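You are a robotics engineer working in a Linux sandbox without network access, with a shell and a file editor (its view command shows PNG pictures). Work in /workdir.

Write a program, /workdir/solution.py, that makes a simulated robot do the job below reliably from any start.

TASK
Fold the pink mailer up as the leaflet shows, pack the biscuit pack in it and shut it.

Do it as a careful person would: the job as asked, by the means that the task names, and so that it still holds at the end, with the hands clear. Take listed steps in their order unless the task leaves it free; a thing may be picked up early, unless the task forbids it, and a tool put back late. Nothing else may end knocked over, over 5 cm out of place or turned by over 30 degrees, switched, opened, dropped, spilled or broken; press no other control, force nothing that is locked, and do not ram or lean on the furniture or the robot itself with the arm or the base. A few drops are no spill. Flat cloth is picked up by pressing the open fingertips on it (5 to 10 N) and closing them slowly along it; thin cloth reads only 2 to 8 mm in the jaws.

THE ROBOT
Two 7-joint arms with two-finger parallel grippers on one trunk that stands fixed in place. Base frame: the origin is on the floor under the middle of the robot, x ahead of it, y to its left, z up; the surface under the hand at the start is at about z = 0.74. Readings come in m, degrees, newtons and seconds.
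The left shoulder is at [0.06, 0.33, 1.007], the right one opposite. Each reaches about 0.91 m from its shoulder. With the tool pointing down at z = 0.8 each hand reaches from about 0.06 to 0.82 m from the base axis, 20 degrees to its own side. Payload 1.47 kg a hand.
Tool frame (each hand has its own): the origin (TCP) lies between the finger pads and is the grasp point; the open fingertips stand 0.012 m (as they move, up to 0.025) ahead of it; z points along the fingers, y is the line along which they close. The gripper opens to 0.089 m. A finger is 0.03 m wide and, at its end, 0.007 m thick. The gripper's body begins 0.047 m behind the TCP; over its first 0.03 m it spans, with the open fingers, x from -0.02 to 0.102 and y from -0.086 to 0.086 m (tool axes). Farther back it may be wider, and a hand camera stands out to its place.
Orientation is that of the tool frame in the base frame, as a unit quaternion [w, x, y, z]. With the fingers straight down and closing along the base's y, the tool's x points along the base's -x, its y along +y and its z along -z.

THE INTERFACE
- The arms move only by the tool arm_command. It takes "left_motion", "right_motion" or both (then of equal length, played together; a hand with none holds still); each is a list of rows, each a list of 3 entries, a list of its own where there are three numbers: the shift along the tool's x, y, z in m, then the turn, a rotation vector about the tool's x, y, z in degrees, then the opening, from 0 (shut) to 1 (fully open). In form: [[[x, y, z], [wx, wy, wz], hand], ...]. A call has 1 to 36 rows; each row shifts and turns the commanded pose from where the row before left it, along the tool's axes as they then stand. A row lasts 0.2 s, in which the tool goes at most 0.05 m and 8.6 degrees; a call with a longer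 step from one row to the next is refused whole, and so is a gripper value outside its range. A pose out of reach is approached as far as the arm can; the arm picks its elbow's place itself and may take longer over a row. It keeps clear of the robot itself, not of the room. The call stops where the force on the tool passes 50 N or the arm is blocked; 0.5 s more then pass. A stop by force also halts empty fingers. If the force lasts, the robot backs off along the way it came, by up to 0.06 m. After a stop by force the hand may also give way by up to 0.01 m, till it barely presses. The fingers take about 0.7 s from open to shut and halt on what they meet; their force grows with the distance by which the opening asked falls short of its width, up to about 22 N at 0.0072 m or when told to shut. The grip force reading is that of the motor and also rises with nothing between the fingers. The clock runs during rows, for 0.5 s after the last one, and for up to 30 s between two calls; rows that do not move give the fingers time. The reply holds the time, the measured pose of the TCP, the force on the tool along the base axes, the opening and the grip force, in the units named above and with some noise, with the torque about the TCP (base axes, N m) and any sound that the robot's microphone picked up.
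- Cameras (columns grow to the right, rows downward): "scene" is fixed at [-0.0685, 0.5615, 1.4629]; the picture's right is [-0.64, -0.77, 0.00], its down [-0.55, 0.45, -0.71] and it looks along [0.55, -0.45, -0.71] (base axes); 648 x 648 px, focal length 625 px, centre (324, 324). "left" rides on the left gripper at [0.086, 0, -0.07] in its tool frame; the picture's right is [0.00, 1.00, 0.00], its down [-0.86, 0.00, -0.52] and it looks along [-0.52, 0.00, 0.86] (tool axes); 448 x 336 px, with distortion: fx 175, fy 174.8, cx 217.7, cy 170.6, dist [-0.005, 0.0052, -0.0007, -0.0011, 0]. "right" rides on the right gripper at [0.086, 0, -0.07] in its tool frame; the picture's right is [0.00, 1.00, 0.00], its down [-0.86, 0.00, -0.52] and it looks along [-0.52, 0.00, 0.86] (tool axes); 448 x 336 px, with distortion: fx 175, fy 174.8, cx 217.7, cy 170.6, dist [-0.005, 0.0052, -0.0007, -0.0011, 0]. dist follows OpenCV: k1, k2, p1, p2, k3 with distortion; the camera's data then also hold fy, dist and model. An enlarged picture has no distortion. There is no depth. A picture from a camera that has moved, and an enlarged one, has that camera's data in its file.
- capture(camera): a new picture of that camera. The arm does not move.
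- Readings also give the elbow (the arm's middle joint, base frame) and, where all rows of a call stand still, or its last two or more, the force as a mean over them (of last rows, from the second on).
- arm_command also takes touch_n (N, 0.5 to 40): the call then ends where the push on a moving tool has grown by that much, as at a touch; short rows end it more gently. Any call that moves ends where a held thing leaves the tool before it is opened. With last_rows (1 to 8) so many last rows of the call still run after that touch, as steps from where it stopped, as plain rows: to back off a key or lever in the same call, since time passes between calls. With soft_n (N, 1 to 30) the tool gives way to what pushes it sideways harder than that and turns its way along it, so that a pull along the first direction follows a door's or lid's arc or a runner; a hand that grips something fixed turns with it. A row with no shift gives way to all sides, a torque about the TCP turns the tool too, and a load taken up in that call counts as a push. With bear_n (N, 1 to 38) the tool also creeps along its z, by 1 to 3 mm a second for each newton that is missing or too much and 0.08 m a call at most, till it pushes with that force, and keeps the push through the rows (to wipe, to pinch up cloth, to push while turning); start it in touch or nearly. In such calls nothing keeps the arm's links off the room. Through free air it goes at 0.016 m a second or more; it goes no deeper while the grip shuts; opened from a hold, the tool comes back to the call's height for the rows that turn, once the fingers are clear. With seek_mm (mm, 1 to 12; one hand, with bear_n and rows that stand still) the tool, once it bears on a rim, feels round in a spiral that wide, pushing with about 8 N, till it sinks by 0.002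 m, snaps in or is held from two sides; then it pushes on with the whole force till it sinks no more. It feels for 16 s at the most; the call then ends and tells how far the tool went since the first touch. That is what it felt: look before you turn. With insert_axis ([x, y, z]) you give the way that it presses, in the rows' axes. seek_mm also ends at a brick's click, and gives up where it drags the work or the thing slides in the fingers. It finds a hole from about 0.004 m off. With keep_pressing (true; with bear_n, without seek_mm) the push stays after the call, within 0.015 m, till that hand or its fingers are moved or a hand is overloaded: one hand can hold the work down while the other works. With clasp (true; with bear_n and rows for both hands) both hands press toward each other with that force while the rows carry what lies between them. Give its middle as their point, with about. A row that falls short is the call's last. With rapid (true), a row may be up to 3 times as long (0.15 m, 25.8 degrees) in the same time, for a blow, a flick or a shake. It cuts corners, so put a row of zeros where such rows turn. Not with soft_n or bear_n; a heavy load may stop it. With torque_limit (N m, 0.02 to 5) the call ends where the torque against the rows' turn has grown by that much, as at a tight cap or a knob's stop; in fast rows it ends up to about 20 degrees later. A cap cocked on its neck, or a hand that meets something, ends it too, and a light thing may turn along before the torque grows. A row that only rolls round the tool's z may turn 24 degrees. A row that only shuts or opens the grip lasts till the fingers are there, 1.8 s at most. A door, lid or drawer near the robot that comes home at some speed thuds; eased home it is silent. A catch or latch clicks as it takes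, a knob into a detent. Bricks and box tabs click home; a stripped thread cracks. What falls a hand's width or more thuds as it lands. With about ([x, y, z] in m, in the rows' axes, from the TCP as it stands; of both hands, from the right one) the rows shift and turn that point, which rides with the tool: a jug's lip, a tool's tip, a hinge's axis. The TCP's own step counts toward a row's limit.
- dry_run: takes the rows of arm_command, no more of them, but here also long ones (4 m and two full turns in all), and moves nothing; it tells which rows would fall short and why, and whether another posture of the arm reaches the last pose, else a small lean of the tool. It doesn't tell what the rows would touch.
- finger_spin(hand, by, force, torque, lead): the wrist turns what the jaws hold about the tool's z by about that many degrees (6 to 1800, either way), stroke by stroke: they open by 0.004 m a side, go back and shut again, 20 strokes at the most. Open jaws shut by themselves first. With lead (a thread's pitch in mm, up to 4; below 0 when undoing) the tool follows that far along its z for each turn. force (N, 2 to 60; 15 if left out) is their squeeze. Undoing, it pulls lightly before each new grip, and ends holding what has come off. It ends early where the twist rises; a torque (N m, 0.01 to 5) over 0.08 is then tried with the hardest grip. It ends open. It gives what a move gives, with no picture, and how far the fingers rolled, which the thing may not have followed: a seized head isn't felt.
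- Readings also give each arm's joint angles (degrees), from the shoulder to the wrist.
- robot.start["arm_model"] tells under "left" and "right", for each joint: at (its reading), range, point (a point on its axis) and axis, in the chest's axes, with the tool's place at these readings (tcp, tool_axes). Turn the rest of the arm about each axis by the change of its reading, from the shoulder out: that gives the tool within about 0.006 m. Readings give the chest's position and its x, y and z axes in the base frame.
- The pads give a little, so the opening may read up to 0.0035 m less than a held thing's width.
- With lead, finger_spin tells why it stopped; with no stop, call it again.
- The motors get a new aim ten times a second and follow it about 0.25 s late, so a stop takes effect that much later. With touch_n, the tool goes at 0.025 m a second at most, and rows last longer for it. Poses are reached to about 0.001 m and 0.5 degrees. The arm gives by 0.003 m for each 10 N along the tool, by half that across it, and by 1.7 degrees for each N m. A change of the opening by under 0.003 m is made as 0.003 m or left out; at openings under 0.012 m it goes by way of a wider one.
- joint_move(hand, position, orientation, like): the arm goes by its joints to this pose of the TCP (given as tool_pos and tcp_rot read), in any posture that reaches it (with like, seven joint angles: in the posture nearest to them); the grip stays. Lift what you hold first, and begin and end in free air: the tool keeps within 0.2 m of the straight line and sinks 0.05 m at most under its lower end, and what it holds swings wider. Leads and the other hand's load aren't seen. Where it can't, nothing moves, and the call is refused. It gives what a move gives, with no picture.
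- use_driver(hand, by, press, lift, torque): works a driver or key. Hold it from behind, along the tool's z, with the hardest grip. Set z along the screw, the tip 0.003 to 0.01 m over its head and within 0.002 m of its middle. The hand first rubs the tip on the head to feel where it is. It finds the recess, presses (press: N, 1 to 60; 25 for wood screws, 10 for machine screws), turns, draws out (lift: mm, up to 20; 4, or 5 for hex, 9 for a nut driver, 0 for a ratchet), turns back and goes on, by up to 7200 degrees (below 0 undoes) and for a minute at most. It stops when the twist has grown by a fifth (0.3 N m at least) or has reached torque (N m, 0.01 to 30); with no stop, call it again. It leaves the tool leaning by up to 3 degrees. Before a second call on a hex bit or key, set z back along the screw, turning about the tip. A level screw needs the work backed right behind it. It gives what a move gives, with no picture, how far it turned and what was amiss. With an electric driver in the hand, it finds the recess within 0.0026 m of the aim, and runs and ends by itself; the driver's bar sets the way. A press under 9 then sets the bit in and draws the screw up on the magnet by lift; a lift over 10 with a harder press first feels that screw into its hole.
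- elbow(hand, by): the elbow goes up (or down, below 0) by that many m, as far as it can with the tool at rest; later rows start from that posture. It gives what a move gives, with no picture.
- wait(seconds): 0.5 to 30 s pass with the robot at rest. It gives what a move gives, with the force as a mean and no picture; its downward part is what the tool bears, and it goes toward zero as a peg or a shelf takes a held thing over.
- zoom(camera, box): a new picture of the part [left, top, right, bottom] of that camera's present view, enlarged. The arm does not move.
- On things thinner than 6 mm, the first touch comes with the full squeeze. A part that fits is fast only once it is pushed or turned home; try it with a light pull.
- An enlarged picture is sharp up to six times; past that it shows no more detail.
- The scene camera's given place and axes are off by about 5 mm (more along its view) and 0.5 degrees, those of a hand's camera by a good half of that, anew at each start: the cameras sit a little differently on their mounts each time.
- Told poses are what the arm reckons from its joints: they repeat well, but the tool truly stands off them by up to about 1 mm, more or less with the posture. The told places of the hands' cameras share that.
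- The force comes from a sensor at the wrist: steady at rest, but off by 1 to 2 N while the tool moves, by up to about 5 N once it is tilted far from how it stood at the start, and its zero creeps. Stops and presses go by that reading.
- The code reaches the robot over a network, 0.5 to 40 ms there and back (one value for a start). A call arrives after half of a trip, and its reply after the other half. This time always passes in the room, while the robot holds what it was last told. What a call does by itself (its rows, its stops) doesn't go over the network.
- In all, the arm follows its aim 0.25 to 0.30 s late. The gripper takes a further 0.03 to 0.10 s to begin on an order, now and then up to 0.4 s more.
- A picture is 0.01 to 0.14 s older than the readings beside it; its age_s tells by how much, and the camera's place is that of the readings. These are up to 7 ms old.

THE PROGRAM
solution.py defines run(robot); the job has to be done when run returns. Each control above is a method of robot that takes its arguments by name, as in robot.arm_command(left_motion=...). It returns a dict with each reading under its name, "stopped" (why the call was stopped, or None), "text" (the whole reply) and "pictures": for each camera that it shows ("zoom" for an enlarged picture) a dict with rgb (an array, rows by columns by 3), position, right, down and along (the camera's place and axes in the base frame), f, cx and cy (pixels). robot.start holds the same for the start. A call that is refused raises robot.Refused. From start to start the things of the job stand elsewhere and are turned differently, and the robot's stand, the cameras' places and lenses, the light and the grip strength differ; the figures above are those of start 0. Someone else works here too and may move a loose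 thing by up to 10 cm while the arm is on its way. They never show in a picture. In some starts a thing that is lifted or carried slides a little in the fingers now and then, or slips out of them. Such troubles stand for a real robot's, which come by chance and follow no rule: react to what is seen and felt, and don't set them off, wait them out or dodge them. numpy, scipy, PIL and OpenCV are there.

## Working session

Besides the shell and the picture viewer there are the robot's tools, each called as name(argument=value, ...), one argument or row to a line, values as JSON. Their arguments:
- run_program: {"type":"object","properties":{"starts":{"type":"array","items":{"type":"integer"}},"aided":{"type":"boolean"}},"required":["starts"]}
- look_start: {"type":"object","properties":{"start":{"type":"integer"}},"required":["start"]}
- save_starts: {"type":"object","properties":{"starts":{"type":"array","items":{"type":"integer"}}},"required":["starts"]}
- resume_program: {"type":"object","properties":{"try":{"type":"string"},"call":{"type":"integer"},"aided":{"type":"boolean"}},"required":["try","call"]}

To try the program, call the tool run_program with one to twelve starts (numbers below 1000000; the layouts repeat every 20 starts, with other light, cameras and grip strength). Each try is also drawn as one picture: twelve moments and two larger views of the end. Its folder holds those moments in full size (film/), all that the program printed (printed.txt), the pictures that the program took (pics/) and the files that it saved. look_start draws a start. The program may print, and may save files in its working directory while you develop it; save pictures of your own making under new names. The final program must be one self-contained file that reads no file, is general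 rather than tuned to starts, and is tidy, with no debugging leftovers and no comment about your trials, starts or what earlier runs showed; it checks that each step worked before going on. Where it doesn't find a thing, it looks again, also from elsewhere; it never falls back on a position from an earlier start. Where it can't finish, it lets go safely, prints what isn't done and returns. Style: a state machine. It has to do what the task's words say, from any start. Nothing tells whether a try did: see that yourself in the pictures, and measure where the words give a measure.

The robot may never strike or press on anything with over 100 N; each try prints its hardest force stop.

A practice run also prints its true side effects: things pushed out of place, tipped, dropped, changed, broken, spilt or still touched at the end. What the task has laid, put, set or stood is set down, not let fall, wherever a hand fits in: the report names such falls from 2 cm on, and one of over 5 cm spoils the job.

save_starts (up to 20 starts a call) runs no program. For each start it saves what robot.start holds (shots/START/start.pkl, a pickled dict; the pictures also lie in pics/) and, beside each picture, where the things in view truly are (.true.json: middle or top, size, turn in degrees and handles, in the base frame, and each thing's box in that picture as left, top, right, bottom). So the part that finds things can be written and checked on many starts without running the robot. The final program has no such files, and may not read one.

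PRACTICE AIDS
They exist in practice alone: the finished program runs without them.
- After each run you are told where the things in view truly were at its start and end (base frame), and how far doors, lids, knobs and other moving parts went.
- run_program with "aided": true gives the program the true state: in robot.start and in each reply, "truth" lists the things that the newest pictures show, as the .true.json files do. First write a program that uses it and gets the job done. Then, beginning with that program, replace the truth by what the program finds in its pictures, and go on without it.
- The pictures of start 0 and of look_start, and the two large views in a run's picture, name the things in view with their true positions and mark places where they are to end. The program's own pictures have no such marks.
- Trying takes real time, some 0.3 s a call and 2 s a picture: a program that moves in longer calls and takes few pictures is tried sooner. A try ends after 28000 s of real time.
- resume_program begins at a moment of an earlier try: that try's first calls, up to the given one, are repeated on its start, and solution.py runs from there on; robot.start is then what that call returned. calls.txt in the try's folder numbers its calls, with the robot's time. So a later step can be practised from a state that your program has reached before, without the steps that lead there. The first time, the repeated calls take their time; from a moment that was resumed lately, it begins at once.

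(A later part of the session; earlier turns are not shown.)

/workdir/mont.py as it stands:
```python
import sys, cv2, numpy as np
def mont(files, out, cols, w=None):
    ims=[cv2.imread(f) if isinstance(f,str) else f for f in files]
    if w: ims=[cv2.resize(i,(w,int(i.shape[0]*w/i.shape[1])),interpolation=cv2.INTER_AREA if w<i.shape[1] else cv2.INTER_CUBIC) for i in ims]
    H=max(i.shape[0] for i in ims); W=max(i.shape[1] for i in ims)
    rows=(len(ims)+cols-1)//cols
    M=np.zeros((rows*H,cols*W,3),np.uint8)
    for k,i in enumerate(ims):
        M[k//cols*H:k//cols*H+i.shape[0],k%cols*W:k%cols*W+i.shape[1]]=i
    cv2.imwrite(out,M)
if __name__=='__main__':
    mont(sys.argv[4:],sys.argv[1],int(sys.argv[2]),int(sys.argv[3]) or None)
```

run_program(
  starts=[276,269,262,263,270,275],
)

```text
start 276: the program ran to its end; ended at 678 s after 324 calls; force stops 0; side effects: none; picture: runs/101_start276/film.png
truly, at the start (base frame, m): pink mailer middle [0.39, 0.118, 0.741], turned -101.0 degrees; biscuit pack middle [0.604, -0.131, 0.75], turned -15.0 degrees; pink mailer inside top [0.394, 0.117, 0.743], turned -101.0 degrees; pink mailer left inner wall middle [0.424, 0.294, 0.741], turned to 0.0 degrees (shut 90.0, open 0.0); pink mailer left wall top middle [0.418, 0.265, 0.741], turned to 0.0 degrees (shut 90.0, open 0.0); pink mailer left outer wall middle [0.413, 0.236, 0.741], turned to -0.0 degrees (shut 90.0, open 0.0); pink mailer left back ear middle [0.488, 0.214, 0.741], turned to 0.0 degrees (shut 90.0, open 0.0); pink mailer left front ear middle [0.335, 0.244, 0.741], turned to -0.0 degrees (shut 90.0, open 0.0); pink mailer left lid wing middle [0.564, 0.188, 0.741], turned to 0.0 degrees (shut 90.0, open 0.0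); pink mailer back wall middle [0.468, 0.103, 0.741], turned to -0.0 degrees (shut 90.0, open 0.0); pink mailer front wall middle [0.313, 0.133, 0.741], turned to -0.0 degrees (shut 90.0, open 0.0); pink mailer right inner wall middle [0.356, -0.058, 0.741], turned to 0.0 degrees (shut 90.0, open 0.0); pink mailer right wall top middle [0.362, -0.029, 0.741], turned to 0.0 degrees (shut 90.0, open 0.0); pink mailer lid middle [0.544, 0.089, 0.741], turned to -0.0 degrees (shut 90.0, open 0.0); pink mailer right outer wall middle [0.368, 0.0, 0.741], turned to -0.0 degrees (shut 90.0, open 0.0); pink mailer right back ear middle [0.445, -0.007, 0.741], turned to 0.0 degrees (shut 90.0, open 0.0)
truly, at the end (base frame, m): pink mailer middle [0.439, 0.207, 0.741], turned -116.0 degrees; biscuit pack middle [0.434, 0.209, 0.753], turned -115.0 degrees; pink mailer inside top [0.443, 0.205, 0.743], turned -116.0 degrees; pink mailer left wall top middle [0.478, 0.288, 0.795], turned to 81.0 degrees (shut 90.0, open 0.0); pink mailer left front ear middle [0.451, 0.301, 0.767], turned to 89.4 degrees (shut 90.0, open 0.0); pink mailer left outer wall middle [0.48, 0.291, 0.768], turned to 89.5 degrees (shut 90.0, open 0.0); pink mailer left inner wall middle [0.477, 0.285, 0.77], turned to 98.1 degrees (shut 90.0, open 0.0); pink mailer left lid wing middle [0.475, 0.279, 0.773], turned to 94.9 degrees (shut 90.0, open 0.0); pink mailer left back ear middle [0.505, 0.276, 0.766], turned to 89.5 degrees (shut 90.0, open 0.0); pink mailer front wall middle [0.392, 0.23, 0.768], turned to 89.3 degrees (shut 90.0, open 0.0); pink mailer tuck flap middle [0.394, 0.229, 0.767], turned to 88.0 degrees (shut 90.0, open 0.0); pink mailer lid middle [0.44, 0.207, 0.792], turned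 to 91.5 degrees (shut 90.0, open 0.0); pink mailer right wall top middle [0.4, 0.126, 0.795], turned to 81.1 degrees (shut 90.0, open 0.0); pink mailer right back ear middle [0.426, 0.113, 0.766], turned to 89.5 degrees (shut 90.0, open 0.0); pink mailer right outer wall middle [0.399, 0.123, 0.768], turned to 89.5 degrees (shut 90.0, open 0.0); pink mailer right inner wall middle [0.402, 0.129, 0.77], turned to 98.0 degrees (shut 90.0, open 0.0)
truly, parts that move: pink mailer left inner wall turns from 90 (shut) to 0 (open) degrees: 0 at the start, 0 to 108.8 on the way, 98.1 at the end; pink mailer left wall top turns from 90 (shut) to 0 (open) degrees: 0 at the start, 0 to 99.2 on the way, 81 at the end; pink mailer left outer wall turns from 90 (shut) to 0 (open) degrees: -0 at the start, -0 to 90.5 on the way, 89.5 at the end; pink mailer left back ear turns from 90 (shut) to 0 (open) degrees: 0 at the start, -37.7 to 160.6 on the way, 89.5 at the end; pink mailer left front ear turns from 90 (shut) to 0 (open) degrees: -0 at the start, -26.5 to 161.1 on the way, 89.4 at the end; pink mailer left lid wing turns from 90 (shut) to 0 (open) degrees: 0 at the start, 0 to 161.8 on the way, 94.9 at the end; pink mailer back wall turns from 90 (shut) to 0 (open) degrees: -0 at the start, -0 to 150.7 on the way, 91.1 at the end; pink mailer front wall turns from 90 (shut) to 0 (open) degrees: -0 at the start, -0.1 to 145.7 on the way, 89.3 at the end
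The mailer is folded, packed and shut.

start 269: the program ran to its end; ended at 689 s after 341 calls; force stops 0; side effects: none; picture: runs/101_start269/film.png
truly, at the start (base frame, m): pink mailer middle [0.309, 0.113, 0.741], turned -87.0 degrees; biscuit pack middle [0.44, -0.208, 0.75], turned -22.0 degrees; pink mailer inside top [0.313, 0.114, 0.743], turned -87.0 degrees; pink mailer left lid wing middle [0.461, 0.223, 0.741], turned to 0.0 degrees (shut 90.0, open 0.0); pink mailer left back ear middle [0.381, 0.23, 0.741], turned to 0.0 degrees (shut 90.0, open 0.0); pink mailer lid middle [0.466, 0.122, 0.741], turned to -0.0 degrees (shut 90.0, open 0.0); pink mailer tuck flap middle [0.539, 0.125, 0.741], turned to -0.0 degrees (shut 90.0, open 0.0); pink mailer back wall middle [0.388, 0.118, 0.741], turned to -0.0 degrees (shut 90.0, open 0.0); pink mailer left outer wall middle [0.303, 0.233, 0.741], turned to -0.0 degrees (shut 90.0, open 0.0); pink mailer left wall top middle [0.302, 0.263, 0.741], turned to 0.0 degrees (shut 90.0, open 0.0); pink mailer left inner wall middle [0.3, 0.292, 0.741], turned to 0.0 degrees (shut 90.0, open 0.0); pink mailer right lid wing middle [0.472, 0.021, 0.741], turned to 0.0 degrees (shut 90.0, open 0.0); pink mailer right back ear middle [0.393, 0.005, 0.741], turned to 0.0 degrees (shut 90.0, open 0.0); pink mailer right inner wall middle [0.319, -0.065, 0.741], turned to 0.0 degrees (shut 90.0, open 0.0); pink mailer right wall top middle [0.317, -0.036, 0.741], turned to 0.0 degrees (shut 90.0, open 0.0); pink mailer left front ear middle [0.226, 0.222, 0.741], turned to -0.0 degrees (shut 90.0, open 0.0)
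truly, at the end (base frame, m): pink mailer middle [0.385, 0.207, 0.741], turned -117.0 degrees; biscuit pack middle [0.381, 0.209, 0.753], turned -117.0 degrees; pink mailer inside top [0.389, 0.205, 0.743], turned -117.0 degrees; pink mailer left wall top middle [0.426, 0.288, 0.795], turned to 80.9 degrees (shut 90.0, open 0.0); pink mailer left front ear middle [0.399, 0.301, 0.767], turned to 89.5 degrees (shut 90.0, open 0.0); pink mailer left outer wall middle [0.427, 0.291, 0.768], turned to 89.5 degrees (shut 90.0, open 0.0); pink mailer left inner wall middle [0.424, 0.284, 0.77], turned to 98.2 degrees (shut 90.0, open 0.0); pink mailer left lid wing middle [0.422, 0.28, 0.773], turned to 92.2 degrees (shut 90.0, open 0.0); pink mailer left back ear middle [0.452, 0.275, 0.766], turned to 89.5 degrees (shut 90.0, open 0.0); pink mailer lid middle [0.386, 0.207, 0.792], turned to 91.5 degrees (shut 90.0, open 0.0); pink mailer front wall middle [0.338, 0.231, 0.768], turned to 89.3 degrees (shut 90.0, open 0.0); pink mailer tuck flap middle [0.341, 0.229, 0.767], turned to 88.0 degrees (shut 90.0, open 0.0); pink mailer right wall top middle [0.345, 0.126, 0.795], turned to 80.8 degrees (shut 90.0, open 0.0); pink mailer right back ear middle [0.371, 0.113, 0.766], turned to 89.5 degrees (shut 90.0, open 0.0); pink mailer back wall middle [0.432, 0.184, 0.768], turned to 91.1 degrees (shut 90.0, open 0.0); pink mailer right outer wall middle [0.344, 0.123, 0.768], turned to 89.5 degrees (shut 90.0, open 0.0)
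truly, parts that move: pink mailer left lid wing turns from 90 (shut) to 0 (open) degrees: 0 at the start, 0 to 159 on the way, 92.2 at the end; pink mailer left back ear turns from 90 (shut) to 0 (open) degrees: 0 at the start, -44.1 to 161.8 on the way, 89.5 at the end; pink mailer lid turns from 90 (shut) to 0 (open) degrees: -0 at the start, -48.3 to 91.5 on the way, 91.5 at the end; pink mailer tuck flap turns from 90 (shut) to 0 (open) degrees: -0 at the start, -0 to 97.7 on the way, 88 at the end; pink mailer back wall turns from 90 (shut) to 0 (open) degrees: -0 at the start, -0 to 152.4 on the way, 91.1 at the end; pink mailer left outer wall turns from 90 (shut) to 0 (open) degrees: -0 at the start, -0 to 90.5 on the way, 89.5 at the end; pink mailer left wall top turns from 90 (shut) to 0 (open) degrees: 0 at the start, 0 to 99.2 on the way, 80.9 at the end; pink mailer left inner wall turns from 90 (shut) to 0 (open) degrees: 0 at the start, 0 to 101.1 on the way, 98.2 at the end
The mailer is folded, packed and shut.

start 262: the program ran to its end; ended at 671 s after 325 calls; force stops 0; side effects: none; picture: runs/101_start262/film.png
truly, at the start (base frame, m): pink mailer middle [0.346, 0.139, 0.741], turned -103.0 degrees; biscuit pack middle [0.544, -0.138, 0.75], turned -103.0 degrees; pink mailer inside top [0.35, 0.138, 0.743], turned -103.0 degrees; pink mailer right lid wing middle [0.476, 0.005, 0.741], turned to 0.0 degrees (shut 90.0, open 0.0); pink mailer right back ear middle [0.396, 0.011, 0.741], turned to 0.0 degrees (shut 90.0, open 0.0); pink mailer right inner wall middle [0.305, -0.036, 0.741], turned to 0.0 degrees (shut 90.0, open 0.0); pink mailer right wall top middle [0.312, -0.007, 0.741], turned to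 0.0 degrees (shut 90.0, open 0.0); pink mailer right outer wall middle [0.319, 0.022, 0.741], turned to -0.0 degrees (shut 90.0, open 0.0); pink mailer left outer wall middle [0.373, 0.256, 0.741], turned to -0.0 degrees (shut 90.0, open 0.0); pink mailer left wall top middle [0.38, 0.285, 0.741], turned to 0.0 degrees (shut 90.0, open 0.0); pink mailer left inner wall middle [0.387, 0.313, 0.741], turned to 0.0 degrees (shut 90.0, open 0.0); pink mailer lid middle [0.498, 0.103, 0.741], turned to -0.0 degrees (shut 90.0, open 0.0); pink mailer left back ear middle [0.447, 0.231, 0.741], turned to 0.0 degrees (shut 90.0, open 0.0); pink mailer left front ear middle [0.296, 0.266, 0.741], turned to -0.0 degrees (shut 90.0, open 0.0); pink mailer tuck flap middle [0.57, 0.087, 0.741], turned to -0.0 degrees (shut 90.0, open 0.0); pink mailer back wall middle [0.423, 0.121, 0.741], turned to -0.0 degrees (shut 90.0, open 0.0)
truly, at the end (base frame, m): pink mailer middle [0.391, 0.208, 0.741], turned -115.0 degrees; biscuit pack middle [0.386, 0.211, 0.753], turned -114.0 degrees; pink mailer inside top [0.394, 0.207, 0.743], turned -115.0 degrees; pink mailer left wall top middle [0.428, 0.29, 0.795], turned to 80.9 degrees (shut 90.0, open 0.0); pink mailer left front ear middle [0.401, 0.303, 0.767], turned to 89.4 degrees (shut 90.0, open 0.0); pink mailer left outer wall middle [0.43, 0.293, 0.768], turned to 89.5 degrees (shut 90.0, open 0.0); pink mailer left inner wall middle [0.427, 0.287, 0.77], turned to 98.3 degrees (shut 90.0, open 0.0); pink mailer left lid wing middle [0.425, 0.282, 0.773], turned to 92.3 degrees (shut 90.0, open 0.0); pink mailer left back ear middle [0.455, 0.278, 0.766], turned to 89.5 degrees (shut 90.0, open 0.0); pink mailer lid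 middle [0.391, 0.208, 0.792], turned to 91.5 degrees (shut 90.0, open 0.0); pink mailer front wall middle [0.343, 0.231, 0.768], turned to 89.3 degrees (shut 90.0, open 0.0); pink mailer tuck flap middle [0.345, 0.229, 0.767], turned to 88.0 degrees (shut 90.0, open 0.0); pink mailer right wall top middle [0.353, 0.127, 0.795], turned to 81.2 degrees (shut 90.0, open 0.0); pink mailer right back ear middle [0.379, 0.114, 0.766], turned to 89.5 degrees (shut 90.0, open 0.0); pink mailer back wall middle [0.438, 0.187, 0.768], turned to 91.1 degrees (shut 90.0, open 0.0); pink mailer right outer wall middle [0.351, 0.124, 0.768], turned to 89.5 degrees (shut 90.0, open 0.0)
truly, parts that move: pink mailer right lid wing turns from 90 (shut) to 0 (open) degrees: 0 at the start, 0 to 162 on the way, 94 at the end; pink mailer right back ear turns from 90 (shut) to 0 (open) degrees: 0 at the start, -42.8 to 164.1 on the way, 89.5 at the end; pink mailer right inner wall turns from 90 (shut) to 0 (open) degrees: 0 at the start, 0 to 109.5 on the way, 97.9 at the end; pink mailer right wall top turns from 90 (shut) to 0 (open) degrees: 0 at the start, 0 to 98.4 on the way, 81.2 at the end; pink mailer right outer wall turns from 90 (shut) to 0 (open) degrees: -0 at the start, -0.2 to 90.6 on the way, 89.5 at the end; pink mailer left outer wall turns from 90 (shut) to 0 (open) degrees: -0 at the start, -0 to 90.5 on the way, 89.5 at the end; pink mailer left wall top turns from 90 (shut) to 0 (open) degrees: 0 at the start, 0 to 99.3 on the way, 80.9 at the end; pink mailer left inner wall turns from 90 (shut) to 0 (open) degrees: 0 at the start, 0 to 109 on the way, 98.3 at the end
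The mailer is folded, packed and shut.

start 263: the program ran to its end; ended at 707 s after 352 calls; force stops 0; side effects: none; picture: runs/101_start263/film.png
truly, at the start (base frame, m): pink mailer middle [0.411, 0.172, 0.741], turned -96.0 degrees; biscuit pack middle [0.588, -0.084, 0.75], turned 129.0 degrees; pink mailer inside top [0.415, 0.172, 0.743], turned -96.0 degrees; pink mailer left front ear middle [0.345, 0.292, 0.741], turned to -0.0 degrees (shut 90.0, open 0.0); pink mailer right inner wall middle [0.393, -0.006, 0.741], turned to 0.0 degrees (shut 90.0, open 0.0); pink mailer right wall top middle [0.396, 0.023, 0.741], turned to 0.0 degrees (shut 90.0, open 0.0); pink mailer left outer wall middle [0.423, 0.292, 0.741], turned to -0.0 degrees (shut 90.0, open 0.0); pink mailer left wall top middle [0.426, 0.321, 0.741], turned to 0.0 degrees (shut 90.0, open 0.0); pink mailer right outer wall middle [0.399, 0.053, 0.741], turned to -0.0 degrees (shut 90.0, open 0.0); pink mailer left inner wall middle [0.429, 0.35, 0.741], turned to 0.0 degrees (shut 90.0, open 0.0); pink mailer front wall middle [0.333, 0.18, 0.741], turned to -0.0 degrees (shut 90.0, open 0.0); pink mailer right front ear middle [0.323, 0.068, 0.741], turned to -0.0 degrees (shut 90.0, open 0.0); pink mailer right back ear middle [0.477, 0.052, 0.741], turned to 0.0 degrees (shut 90.0, open 0.0); pink mailer left back ear middle [0.5, 0.276, 0.741], turned to 0.0 degrees (shut 90.0, open 0.0); pink mailer back wall middle [0.49, 0.164, 0.741], turned to -0.0 degrees (shut 90.0, open 0.0); pink mailer right lid wing middle [0.557, 0.056, 0.741], turned to 0.0 degrees (shut 90.0, open 0.0)
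truly, at the end (base frame, m): pink mailer middle [0.455, 0.207, 0.741], turned -116.0 degrees; biscuit pack middle [0.449, 0.206, 0.753], turned 65.0 degrees; pink mailer inside top [0.458, 0.205, 0.743], turned -116.0 degrees; pink mailer left wall top middle [0.494, 0.288, 0.795], turned to 81.0 degrees (shut 90.0, open 0.0); pink mailer left front ear middle [0.467, 0.301, 0.767], turned to 89.4 degrees (shut 90.0, open 0.0); pink mailer left outer wall middle [0.495, 0.291, 0.768], turned to 89.5 degrees (shut 90.0, open 0.0); pink mailer left lid wing middle [0.491, 0.28, 0.773], turned to 93.0 degrees (shut 90.0, open 0.0); pink mailer left inner wall middle [0.492, 0.285, 0.77], turned to 98.1 degrees (shut 90.0, open 0.0); pink mailer left back ear middle [0.52, 0.275, 0.766], turned to 89.5 degrees (shut 90.0, open 0.0); pink mailer front wall middle [0.407, 0.23, 0.768], turned to 89.3 degrees (shut 90.0, open 0.0); pink mailer tuck flap middle [0.41, 0.228, 0.767], turned to 88.0 degrees (shut 90.0, open 0.0); pink mailer lid middle [0.455, 0.207, 0.792], turned to 91.5 degrees (shut 90.0, open 0.0); pink mailer right wall top middle [0.416, 0.126, 0.795], turned to 81.7 degrees (shut 90.0, open 0.0); pink mailer right back ear middle [0.442, 0.113, 0.766], turned to 89.5 degrees (shut 90.0, open 0.0); pink mailer right outer wall middle [0.414, 0.123, 0.768], turned to 89.5 degrees (shut 90.0, open 0.0); pink mailer right inner wall middle [0.417, 0.129, 0.769], turned to 97.5 degrees (shut 90.0, open 0.0)
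truly, parts that move: pink mailer left front ear turns from 90 (shut) to 0 (open) degrees: -0 at the start, -26.7 to 161.2 on the way, 89.4 at the end; pink mailer right inner wall turns from 90 (shut) to 0 (open) degrees: 0 at the start, 0 to 101.4 on the way, 97.5 at the end; pink mailer right wall top turns from 90 (shut) to 0 (open) degrees: 0 at the start, 0 to 97.6 on the way, 81.7 at the end; pink mailer left outer wall turns from 90 (shut) to 0 (open) degrees: -0 at the start, -0 to 90.5 on the way, 89.5 at the end; pink mailer left wall top turns from 90 (shut) to 0 (open) degrees: 0 at the start, 0 to 99 on the way, 81 at the end; pink mailer right outer wall turns from 90 (shut) to 0 (open) degrees: -0 at the start, -0.2 to 90.6 on the way, 89.5 at the end; pink mailer left inner wall turns from 90 (shut) to 0 (open) degrees: 0 at the start, 0 to 108.6 on the way, 98.1 at the end; pink mailer front wall turns from 90 (shut) to 0 (open) degrees: -0 at the start, -0.1 to 145.8 on the way, 89.3 at the end
Setback in "carry": the mailer is not as it was expected
The mailer is folded, packed and shut.

start 270: the program ran to its end; ended at 675 s after 331 calls; force stops 0; side effects: none; picture: runs/101_start270/film.png
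truly, at the start (base frame, m): pink mailer middle [0.344, 0.099, 0.741], turned -87.0 degrees; biscuit pack middle [0.537, -0.14, 0.75], turned -128.0 degrees; pink mailer inside top [0.348, 0.099, 0.743], turned -87.0 degrees; pink mailer left back ear middle [0.417, 0.215, 0.741], turned to 0.0 degrees (shut 90.0, open 0.0); pink mailer right inner wall middle [0.352, -0.08, 0.741], turned to 0.0 degrees (shut 90.0, open 0.0); pink mailer left wall top middle [0.337, 0.248, 0.741], turned to 0.0 degrees (shut 90.0, open 0.0); pink mailer left outer wall middle [0.339, 0.218, 0.741], turned to -0.0 degrees (shut 90.0, open 0.0); pink mailer left inner wall middle [0.336, 0.278, 0.741], turned to 0.0 degrees (shut 90.0, open 0.0); pink mailer right wall top middle [0.351, -0.051, 0.741], turned to 0.0 degrees (shut 90.0, open 0.0); pink mailer right back ear middle [0.427, -0.01, 0.741], turned to 0.0 degrees (shut 90.0, open 0.0); pink mailer left lid wing middle [0.497, 0.207, 0.741], turned to 0.0 degrees (shut 90.0, open 0.0); pink mailer right outer wall middle [0.35, -0.021, 0.741], turned to -0.0 degrees (shut 90.0, open 0.0); pink mailer back wall middle [0.423, 0.102, 0.741], turned to -0.0 degrees (shut 90.0, open 0.0); pink mailer left front ear middle [0.261, 0.208, 0.741], turned to -0.0 degrees (shut 90.0, open 0.0); pink mailer right lid wing middle [0.506, 0.005, 0.741], turned to 0.0 degrees (shut 90.0, open 0.0); pink mailer lid middle [0.5, 0.106, 0.741], turned to -0.0 degrees (shut 90.0, open 0.0)
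truly, at the end (base frame, m): pink mailer middle [0.389, 0.206, 0.741], turned -115.0 degrees; biscuit pack middle [0.386, 0.207, 0.753], turned -116.0 degrees; pink mailer inside top [0.393, 0.204, 0.743], turned -115.0 degrees; pink mailer left wall top middle [0.428, 0.287, 0.795], turned to 80.9 degrees (shut 90.0, open 0.0); pink mailer left front ear middle [0.401, 0.3, 0.767], turned to 89.4 degrees (shut 90.0, open 0.0); pink mailer left outer wall middle [0.429, 0.29, 0.768], turned to 89.5 degrees (shut 90.0, open 0.0); pink mailer left inner wall middle [0.426, 0.284, 0.77], turned to 98.2 degrees (shut 90.0, open 0.0); pink mailer left lid wing middle [0.424, 0.278, 0.773], turned to 93.3 degrees (shut 90.0, open 0.0); pink mailer left back ear middle [0.454, 0.274, 0.766], turned to 89.5 degrees (shut 90.0, open 0.0); pink mailer lid middle [0.389, 0.205, 0.792], turned to 91.5 degrees (shut 90.0, open 0.0); pink mailer front wall middle [0.341, 0.228, 0.768], turned to 89.3 degrees (shut 90.0, open 0.0); pink mailer tuck flap middle [0.344, 0.227, 0.767], turned to 88.0 degrees (shut 90.0, open 0.0); pink mailer right wall top middle [0.35, 0.124, 0.795], turned to 80.9 degrees (shut 90.0, open 0.0); pink mailer right back ear middle [0.377, 0.112, 0.766], turned to 89.5 degrees (shut 90.0, open 0.0); pink mailer back wall middle [0.436, 0.183, 0.768], turned to 91.1 degrees (shut 90.0, open 0.0); pink mailer right outer wall middle [0.349, 0.121, 0.768], turned to 89.5 degrees (shut 90.0, open 0.0)
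truly, parts that move: pink mailer left back ear turns from 90 (shut) to 0 (open) degrees: 0 at the start, -49.5 to 160.4 on the way, 89.5 at the end; pink mailer right inner wall turns from 90 (shut) to 0 (open) degrees: 0 at the start, 0 to 109.3 on the way, 98.3 at the end; pink mailer left wall top turns from 90 (shut) to 0 (open) degrees: 0 at the start, 0 to 99.2 on the way, 80.9 at the end; pink mailer left outer wall turns from 90 (shut) to 0 (open) degrees: -0 at the start, -0 to 90.5 on the way, 89.5 at the end; pink mailer left inner wall turns from 90 (shut) to 0 (open) degrees: 0 at the start, 0 to 108.8 on the way, 98.2 at the end; pink mailer right wall top turns from 90 (shut) to 0 (open) degrees: 0 at the start, 0 to 98.9 on the way, 80.9 at the end; pink mailer right back ear turns from 90 (shut) to 0 (open) degrees: 0 at the start, -49.5 to 163.6 on the way, 89.5 at the end; pink mailer left lid wing turns from 90 (shut) to 0 (open) degrees: 0 at the start, 0 to 160.8 on the way, 93.3 at the end
The mailer is folded, packed and shut.

start 275: the program ran to its end; ended at 674 s after 329 calls; force stops 0; side effects: none; picture: runs/101_start275/film.png
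truly, at the start (base frame, m): pink mailer middle [0.359, 0.136, 0.741], turned -94.0 degrees; biscuit pack middle [0.549, -0.125, 0.75], turned 40.0 degrees; pink mailer inside top [0.363, 0.136, 0.743], turned -94.0 degrees; pink mailer right inner wall middle [0.346, -0.043, 0.741], turned to 0.0 degrees (shut 90.0, open 0.0); pink mailer right back ear middle [0.429, 0.018, 0.741], turned to 0.0 degrees (shut 90.0, open 0.0); pink mailer right wall top middle [0.348, -0.013, 0.741], turned to 0.0 degrees (shut 90.0, open 0.0); pink mailer right lid wing middle [0.509, 0.024, 0.741], turned to 0.0 degrees (shut 90.0, open 0.0); pink mailer right outer wall middle [0.351, 0.016, 0.741], turned to -0.0 degrees (shut 90.0, open 0.0); pink mailer left back ear middle [0.445, 0.243, 0.741], turned to 0.0 degrees (shut 90.0, open 0.0); pink mailer left outer wall middle [0.368, 0.256, 0.741], turned to -0.0 degrees (shut 90.0, open 0.0); pink mailer left wall top middle [0.37, 0.285, 0.741], turned to 0.0 degrees (shut 90.0, open 0.0); pink mailer left inner wall middle [0.372, 0.315, 0.741], turned to 0.0 degrees (shut 90.0, open 0.0); pink mailer left lid wing middle [0.524, 0.225, 0.741], turned to 0.0 degrees (shut 90.0, open 0.0); pink mailer right front ear middle [0.274, 0.029, 0.741], turned to -0.0 degrees (shut 90.0, open 0.0); pink mailer back wall middle [0.438, 0.13, 0.741], turned to -0.0 degrees (shut 90.0, open 0.0); pink mailer left front ear middle [0.29, 0.254, 0.741], turned to -0.0 degrees (shut 90.0, open 0.0)
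truly, at the end (base frame, m): pink mailer middle [0.405, 0.208, 0.741], turned -118.0 degrees; biscuit pack middle [0.399, 0.212, 0.753], turned 63.0 degrees; pink mailer inside top [0.408, 0.207, 0.743], turned -118.0 degrees; pink mailer left wall top middle [0.448, 0.288, 0.795], turned to 81.2 degrees (shut 90.0, open 0.0); pink mailer left front ear middle [0.421, 0.302, 0.767], turned to 89.4 degrees (shut 90.0, open 0.0); pink mailer left outer wall middle [0.449, 0.291, 0.768], turned to 89.5 degrees (shut 90.0, open 0.0); pink mailer left inner wall middle [0.446, 0.285, 0.77], turned to 97.9 degrees (shut 90.0, open 0.0); pink mailer left lid wing middle [0.444, 0.279, 0.773], turned to 93.1 degrees (shut 90.0, open 0.0); pink mailer left back ear middle [0.473, 0.274, 0.766], turned to 89.5 degrees (shut 90.0, open 0.0); pink mailer front wall middle [0.358, 0.234, 0.768], turned to 89.3 degrees (shut 90.0, open 0.0); pink mailer lid middle [0.405, 0.208, 0.792], turned to 91.5 degrees (shut 90.0, open 0.0); pink mailer tuck flap middle [0.361, 0.232, 0.767], turned to 88.0 degrees (shut 90.0, open 0.0); pink mailer right wall top middle [0.362, 0.129, 0.795], turned to 81.1 degrees (shut 90.0, open 0.0); pink mailer right back ear middle [0.388, 0.115, 0.766], turned to 89.5 degrees (shut 90.0, open 0.0); pink mailer back wall middle [0.451, 0.184, 0.768], turned to 91.1 degrees (shut 90.0, open 0.0); pink mailer right outer wall middle [0.36, 0.126, 0.768], turned to 89.5 degrees (shut 90.0, open 0.0)
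truly, parts that move: pink mailer right inner wall turns from 90 (shut) to 0 (open) degrees: 0 at the start, 0 to 109 on the way, 98 at the end; pink mailer right back ear turns from 90 (shut) to 0 (open) degrees: 0 at the start, -43 to 165 on the way, 89.5 at the end; pink mailer right wall top turns from 90 (shut) to 0 (open) degrees: 0 at the start, 0 to 98 on the way, 81.1 at the end; pink mailer right lid wing turns from 90 (shut) to 0 (open) degrees: 0 at the start, 0 to 164.9 on the way, 95.7 at the end; pink mailer right outer wall turns from 90 (shut) to 0 (open) degrees: -0 at the start, -0.2 to 90.6 on the way, 89.5 at the end; pink mailer left back ear turns from 90 (shut) to 0 (open) degrees: 0 at the start, -43 to 159.8 on the way, 89.5 at the end; pink mailer left outer wall turns from 90 (shut) to 0 (open) degrees: -0 at the start, -0 to 90.5 on the way, 89.5 at the end; pink mailer left wall top turns from 90 (shut) to 0 (open) degrees: 0 at the start, 0 to 99.2 on the way, 81.2 at the end
The mailer is folded, packed and shut.
```

View /workdir/runs/101_start263/film.png

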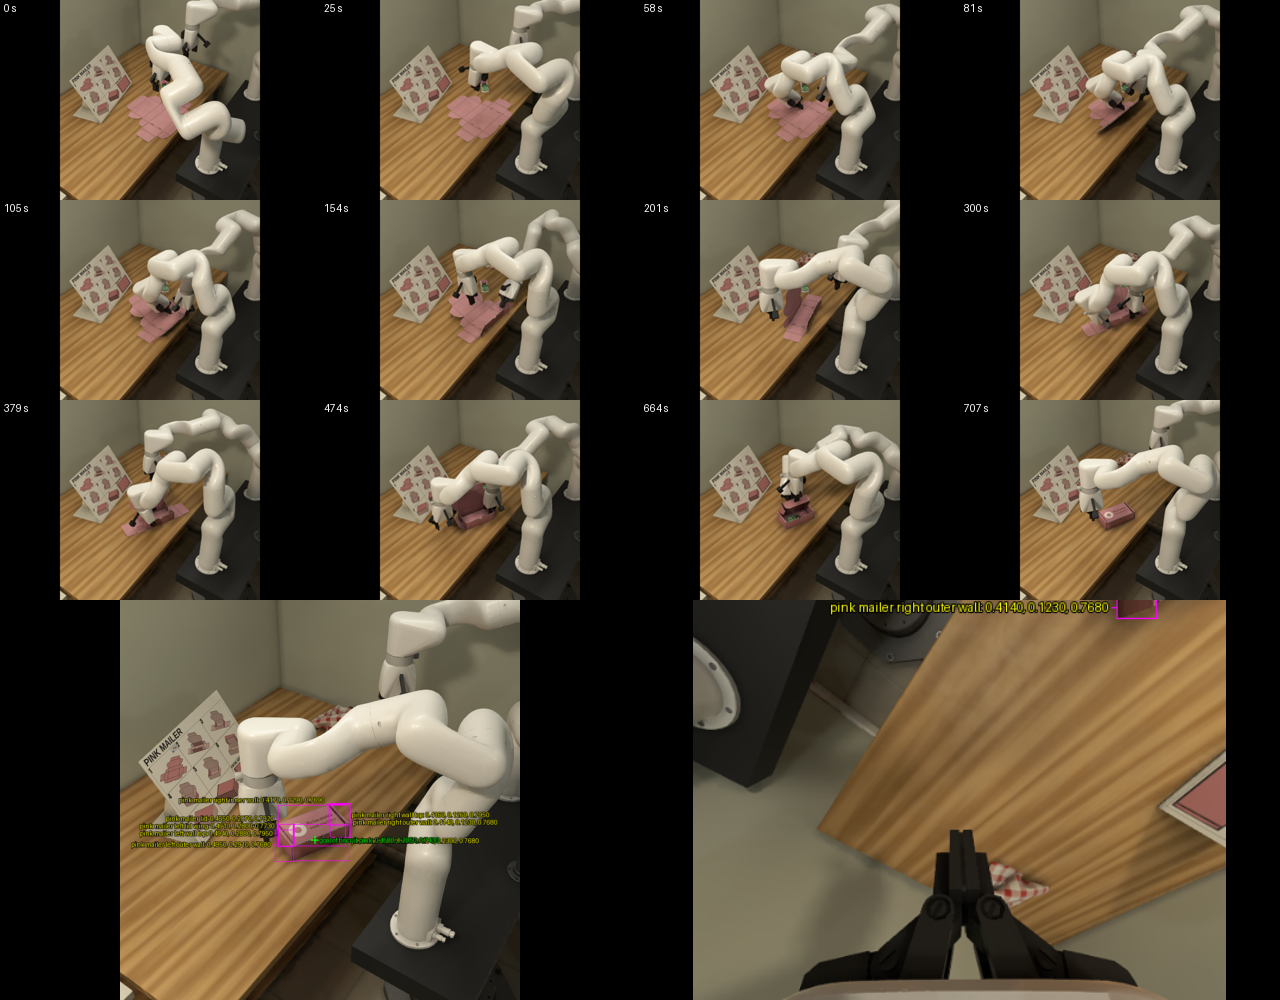

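```bash
cd /workdir; ls runs/101_start263 runs/101_start263/pics | head -120; sed -n 1,140p runs/101_start263/calls.txt | cut -c1-140 | tail -70
```

```text
runs/101_start263:
calls.txt
film
film.png
pics
printed.txt
solution.py

runs/101_start263/pics:
000_left.json
000_left.png
000_right.json
000_right.png
000_scene.json
000_scene.png
001_zoom.json
001_zoom.png
002_zoom.json
002_zoom.png
003_zoom.json
003_zoom.png
009_zoom.json
009_zoom.png
013_zoom.json
013_zoom.png
017_zoom.json
017_zoom.png
020_zoom.json
020_zoom.png
024_zoom.json
024_zoom.png
037_zoom.json
037_zoom.png
038_zoom.json
038_zoom.png
066_zoom.json
066_zoom.png
067_zoom.json
067_zoom.png
083_zoom.json
083_zoom.png
084_zoom.json
084_zoom.png
085_zoom.json
085_zoom.png
086_zoom.json
086_zoom.png
100_zoom.json
100_zoom.png
101_zoom.json
101_zoom.png
109_zoom.json
109_zoom.png
110_zoom.json
110_zoom.png
132_zoom.json
132_zoom.png
133_zoom.json
133_zoom.png
144_zoom.json
144_zoom.png
145_zoom.json
145_zoom.png
151_zoom.json
151_zoom.png
152_zoom.json
152_zoom.png
153_zoom.json
153_zoom.png
159_zoom.json
159_zoom.png
160_zoom.json
160_zoom.png
171_zoom.json
171_zoom.png
172_zoom.json
172_zoom.png
178_zoom.json
178_zoom.png
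179_zoom.json
179_zoom.png
190_zoom.json
190_zoom.png
191_zoom.json
191_zoom.png
201_zoom.json
201_zoom.png
209_zoom.json
209_zoom.png
210_zoom.json
210_zoom.png
212_zoom.json
212_zoom.png
222_zoom.json
222_zoom.png
223_zoom.json
223_zoom.png
233_zoom.json
233_zoom.png
234_zoom.json
234_zoom.png
239_zoom.json
239_zoom.png
240_zoom.json
240_zoom.png
252_zoom.json
252_zoom.png
263_zoom.json
263_zoom.png
271_zoom.json
271_zoom.png
282_zoom.json
282_zoom.png
295_zoom.json
295_zoom.png
296_zoom.json
296_zoom.png
307_zoom.json
307_zoom.png
315_zoom.json
71 97.0 s arm_command
72 99.8 s arm_command
73 100.9 s arm_command
74 104.9 s arm_command
75 106.0 s arm_command
76 107.5 s arm_command
77 109.2 s arm_command
78 111.4 s arm_command
79 113.3 s arm_command
80 114.9 s arm_command
81 114.9 s zoom
82 114.9 s zoom
83 117.4 s arm_command
84 121.6 s arm_command
85 130.1 s wait
86 132.4 s arm_command
87 134.6 s arm_command
88 134.6 s zoom
89 134.6 s zoom
90 138.7 s joint_move
91 140.2 s arm_command
92 142.8 s arm_command
93 144.7 s arm_command
94 146.2 s arm_command
95 147.8 s arm_command
96 150.7 s arm_command
97 154.5 s arm_command
98 157.4 s arm_command
99 163.0 s arm_command
100 164.7 s arm_command
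101 173.2 s wait
102 176.4 s arm_command
103 179.0 s arm_command
104 181.0 s joint_move
105 181.8 s arm_command
106 181.8 s zoom
107 181.8 s zoom
108 190.0 s joint_move
109 191.5 s arm_command
110 194.4 s arm_command
111 198.2 s joint_move
112 198.9 s arm_command
113 201.4 s joint_move
114 202.5 s arm_command
115 203.8 s arm_command
116 203.8 s zoom
117 203.8 s zoom
118 205.2 s joint_move
119 205.9 s arm_command
120 207.5 s arm_command
121 209.8 s joint_move
122 210.9 s arm_command
123 210.9 s zoom
124 210.9 s zoom
125 211.0 s zoom
126 222.2 s joint_move
127 222.9 s arm_command
128 225.2 s joint_move
129 226.8 s arm_command
130 226.8 s zoom
131 226.8 s zoom
132 234.6 s joint_move
133 235.4 s arm_command
134 237.1 s joint_move
135 237.8 s arm_command
136 238.7 s joint_move
137 239.5 s arm_command
138 241.2 s joint_move
139 242.3 s arm_command
140 244.2 s arm_command
```

```bash
cd /workdir && python mont.py v/a.png 3 420 runs/101_start263/pics/{132,133,144,145,151,152}_zoom.png; ls runs/101_start263/pics | grep png | tr '\n' ' '
```

```text
000_left.png 000_right.png 000_scene.png 001_zoom.png 002_zoom.png 003_zoom.png 009_zoom.png 013_zoom.png 017_zoom.png 020_zoom.png 024_zoom.png 037_zoom.png 038_zoom.png 066_zoom.png 067_zoom.png 083_zoom.png 084_zoom.png 085_zoom.png 086_zoom.png 100_zoom.png 101_zoom.png 109_zoom.png 110_zoom.png 132_zoom.png 133_zoom.png 144_zoom.png 145_zoom.png 151_zoom.png 152_zoom.png 153_zoom.png 159_zoom.png 160_zoom.png 171_zoom.png 172_zoom.png 178_zoom.png 179_zoom.png 190_zoom.png 191_zoom.png 201_zoom.png 209_zoom.png 210_zoom.png 212_zoom.png 222_zoom.png 223_zoom.png 233_zoom.png 234_zoom.png 239_zoom.png 240_zoom.png 252_zoom.png 263_zoom.png 271_zoom.png 282_zoom.png 295_zoom.png 296_zoom.png 307_zoom.png 315_zoom.png 326_zoom.png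 327_zoom.png 334_zoom.png 339_zoom.png 340_zoom.png 343_zoom.png 345_zoom.png 353_zoom.png 358_zoom.png 367_zoom.png 368_zoom.png 369_zoom.png 370_zoom.png 371_zoom.png 372_zoom.png 389_zoom.png 390_zoom.png 395_zoom.png 396_zoom.png 
```

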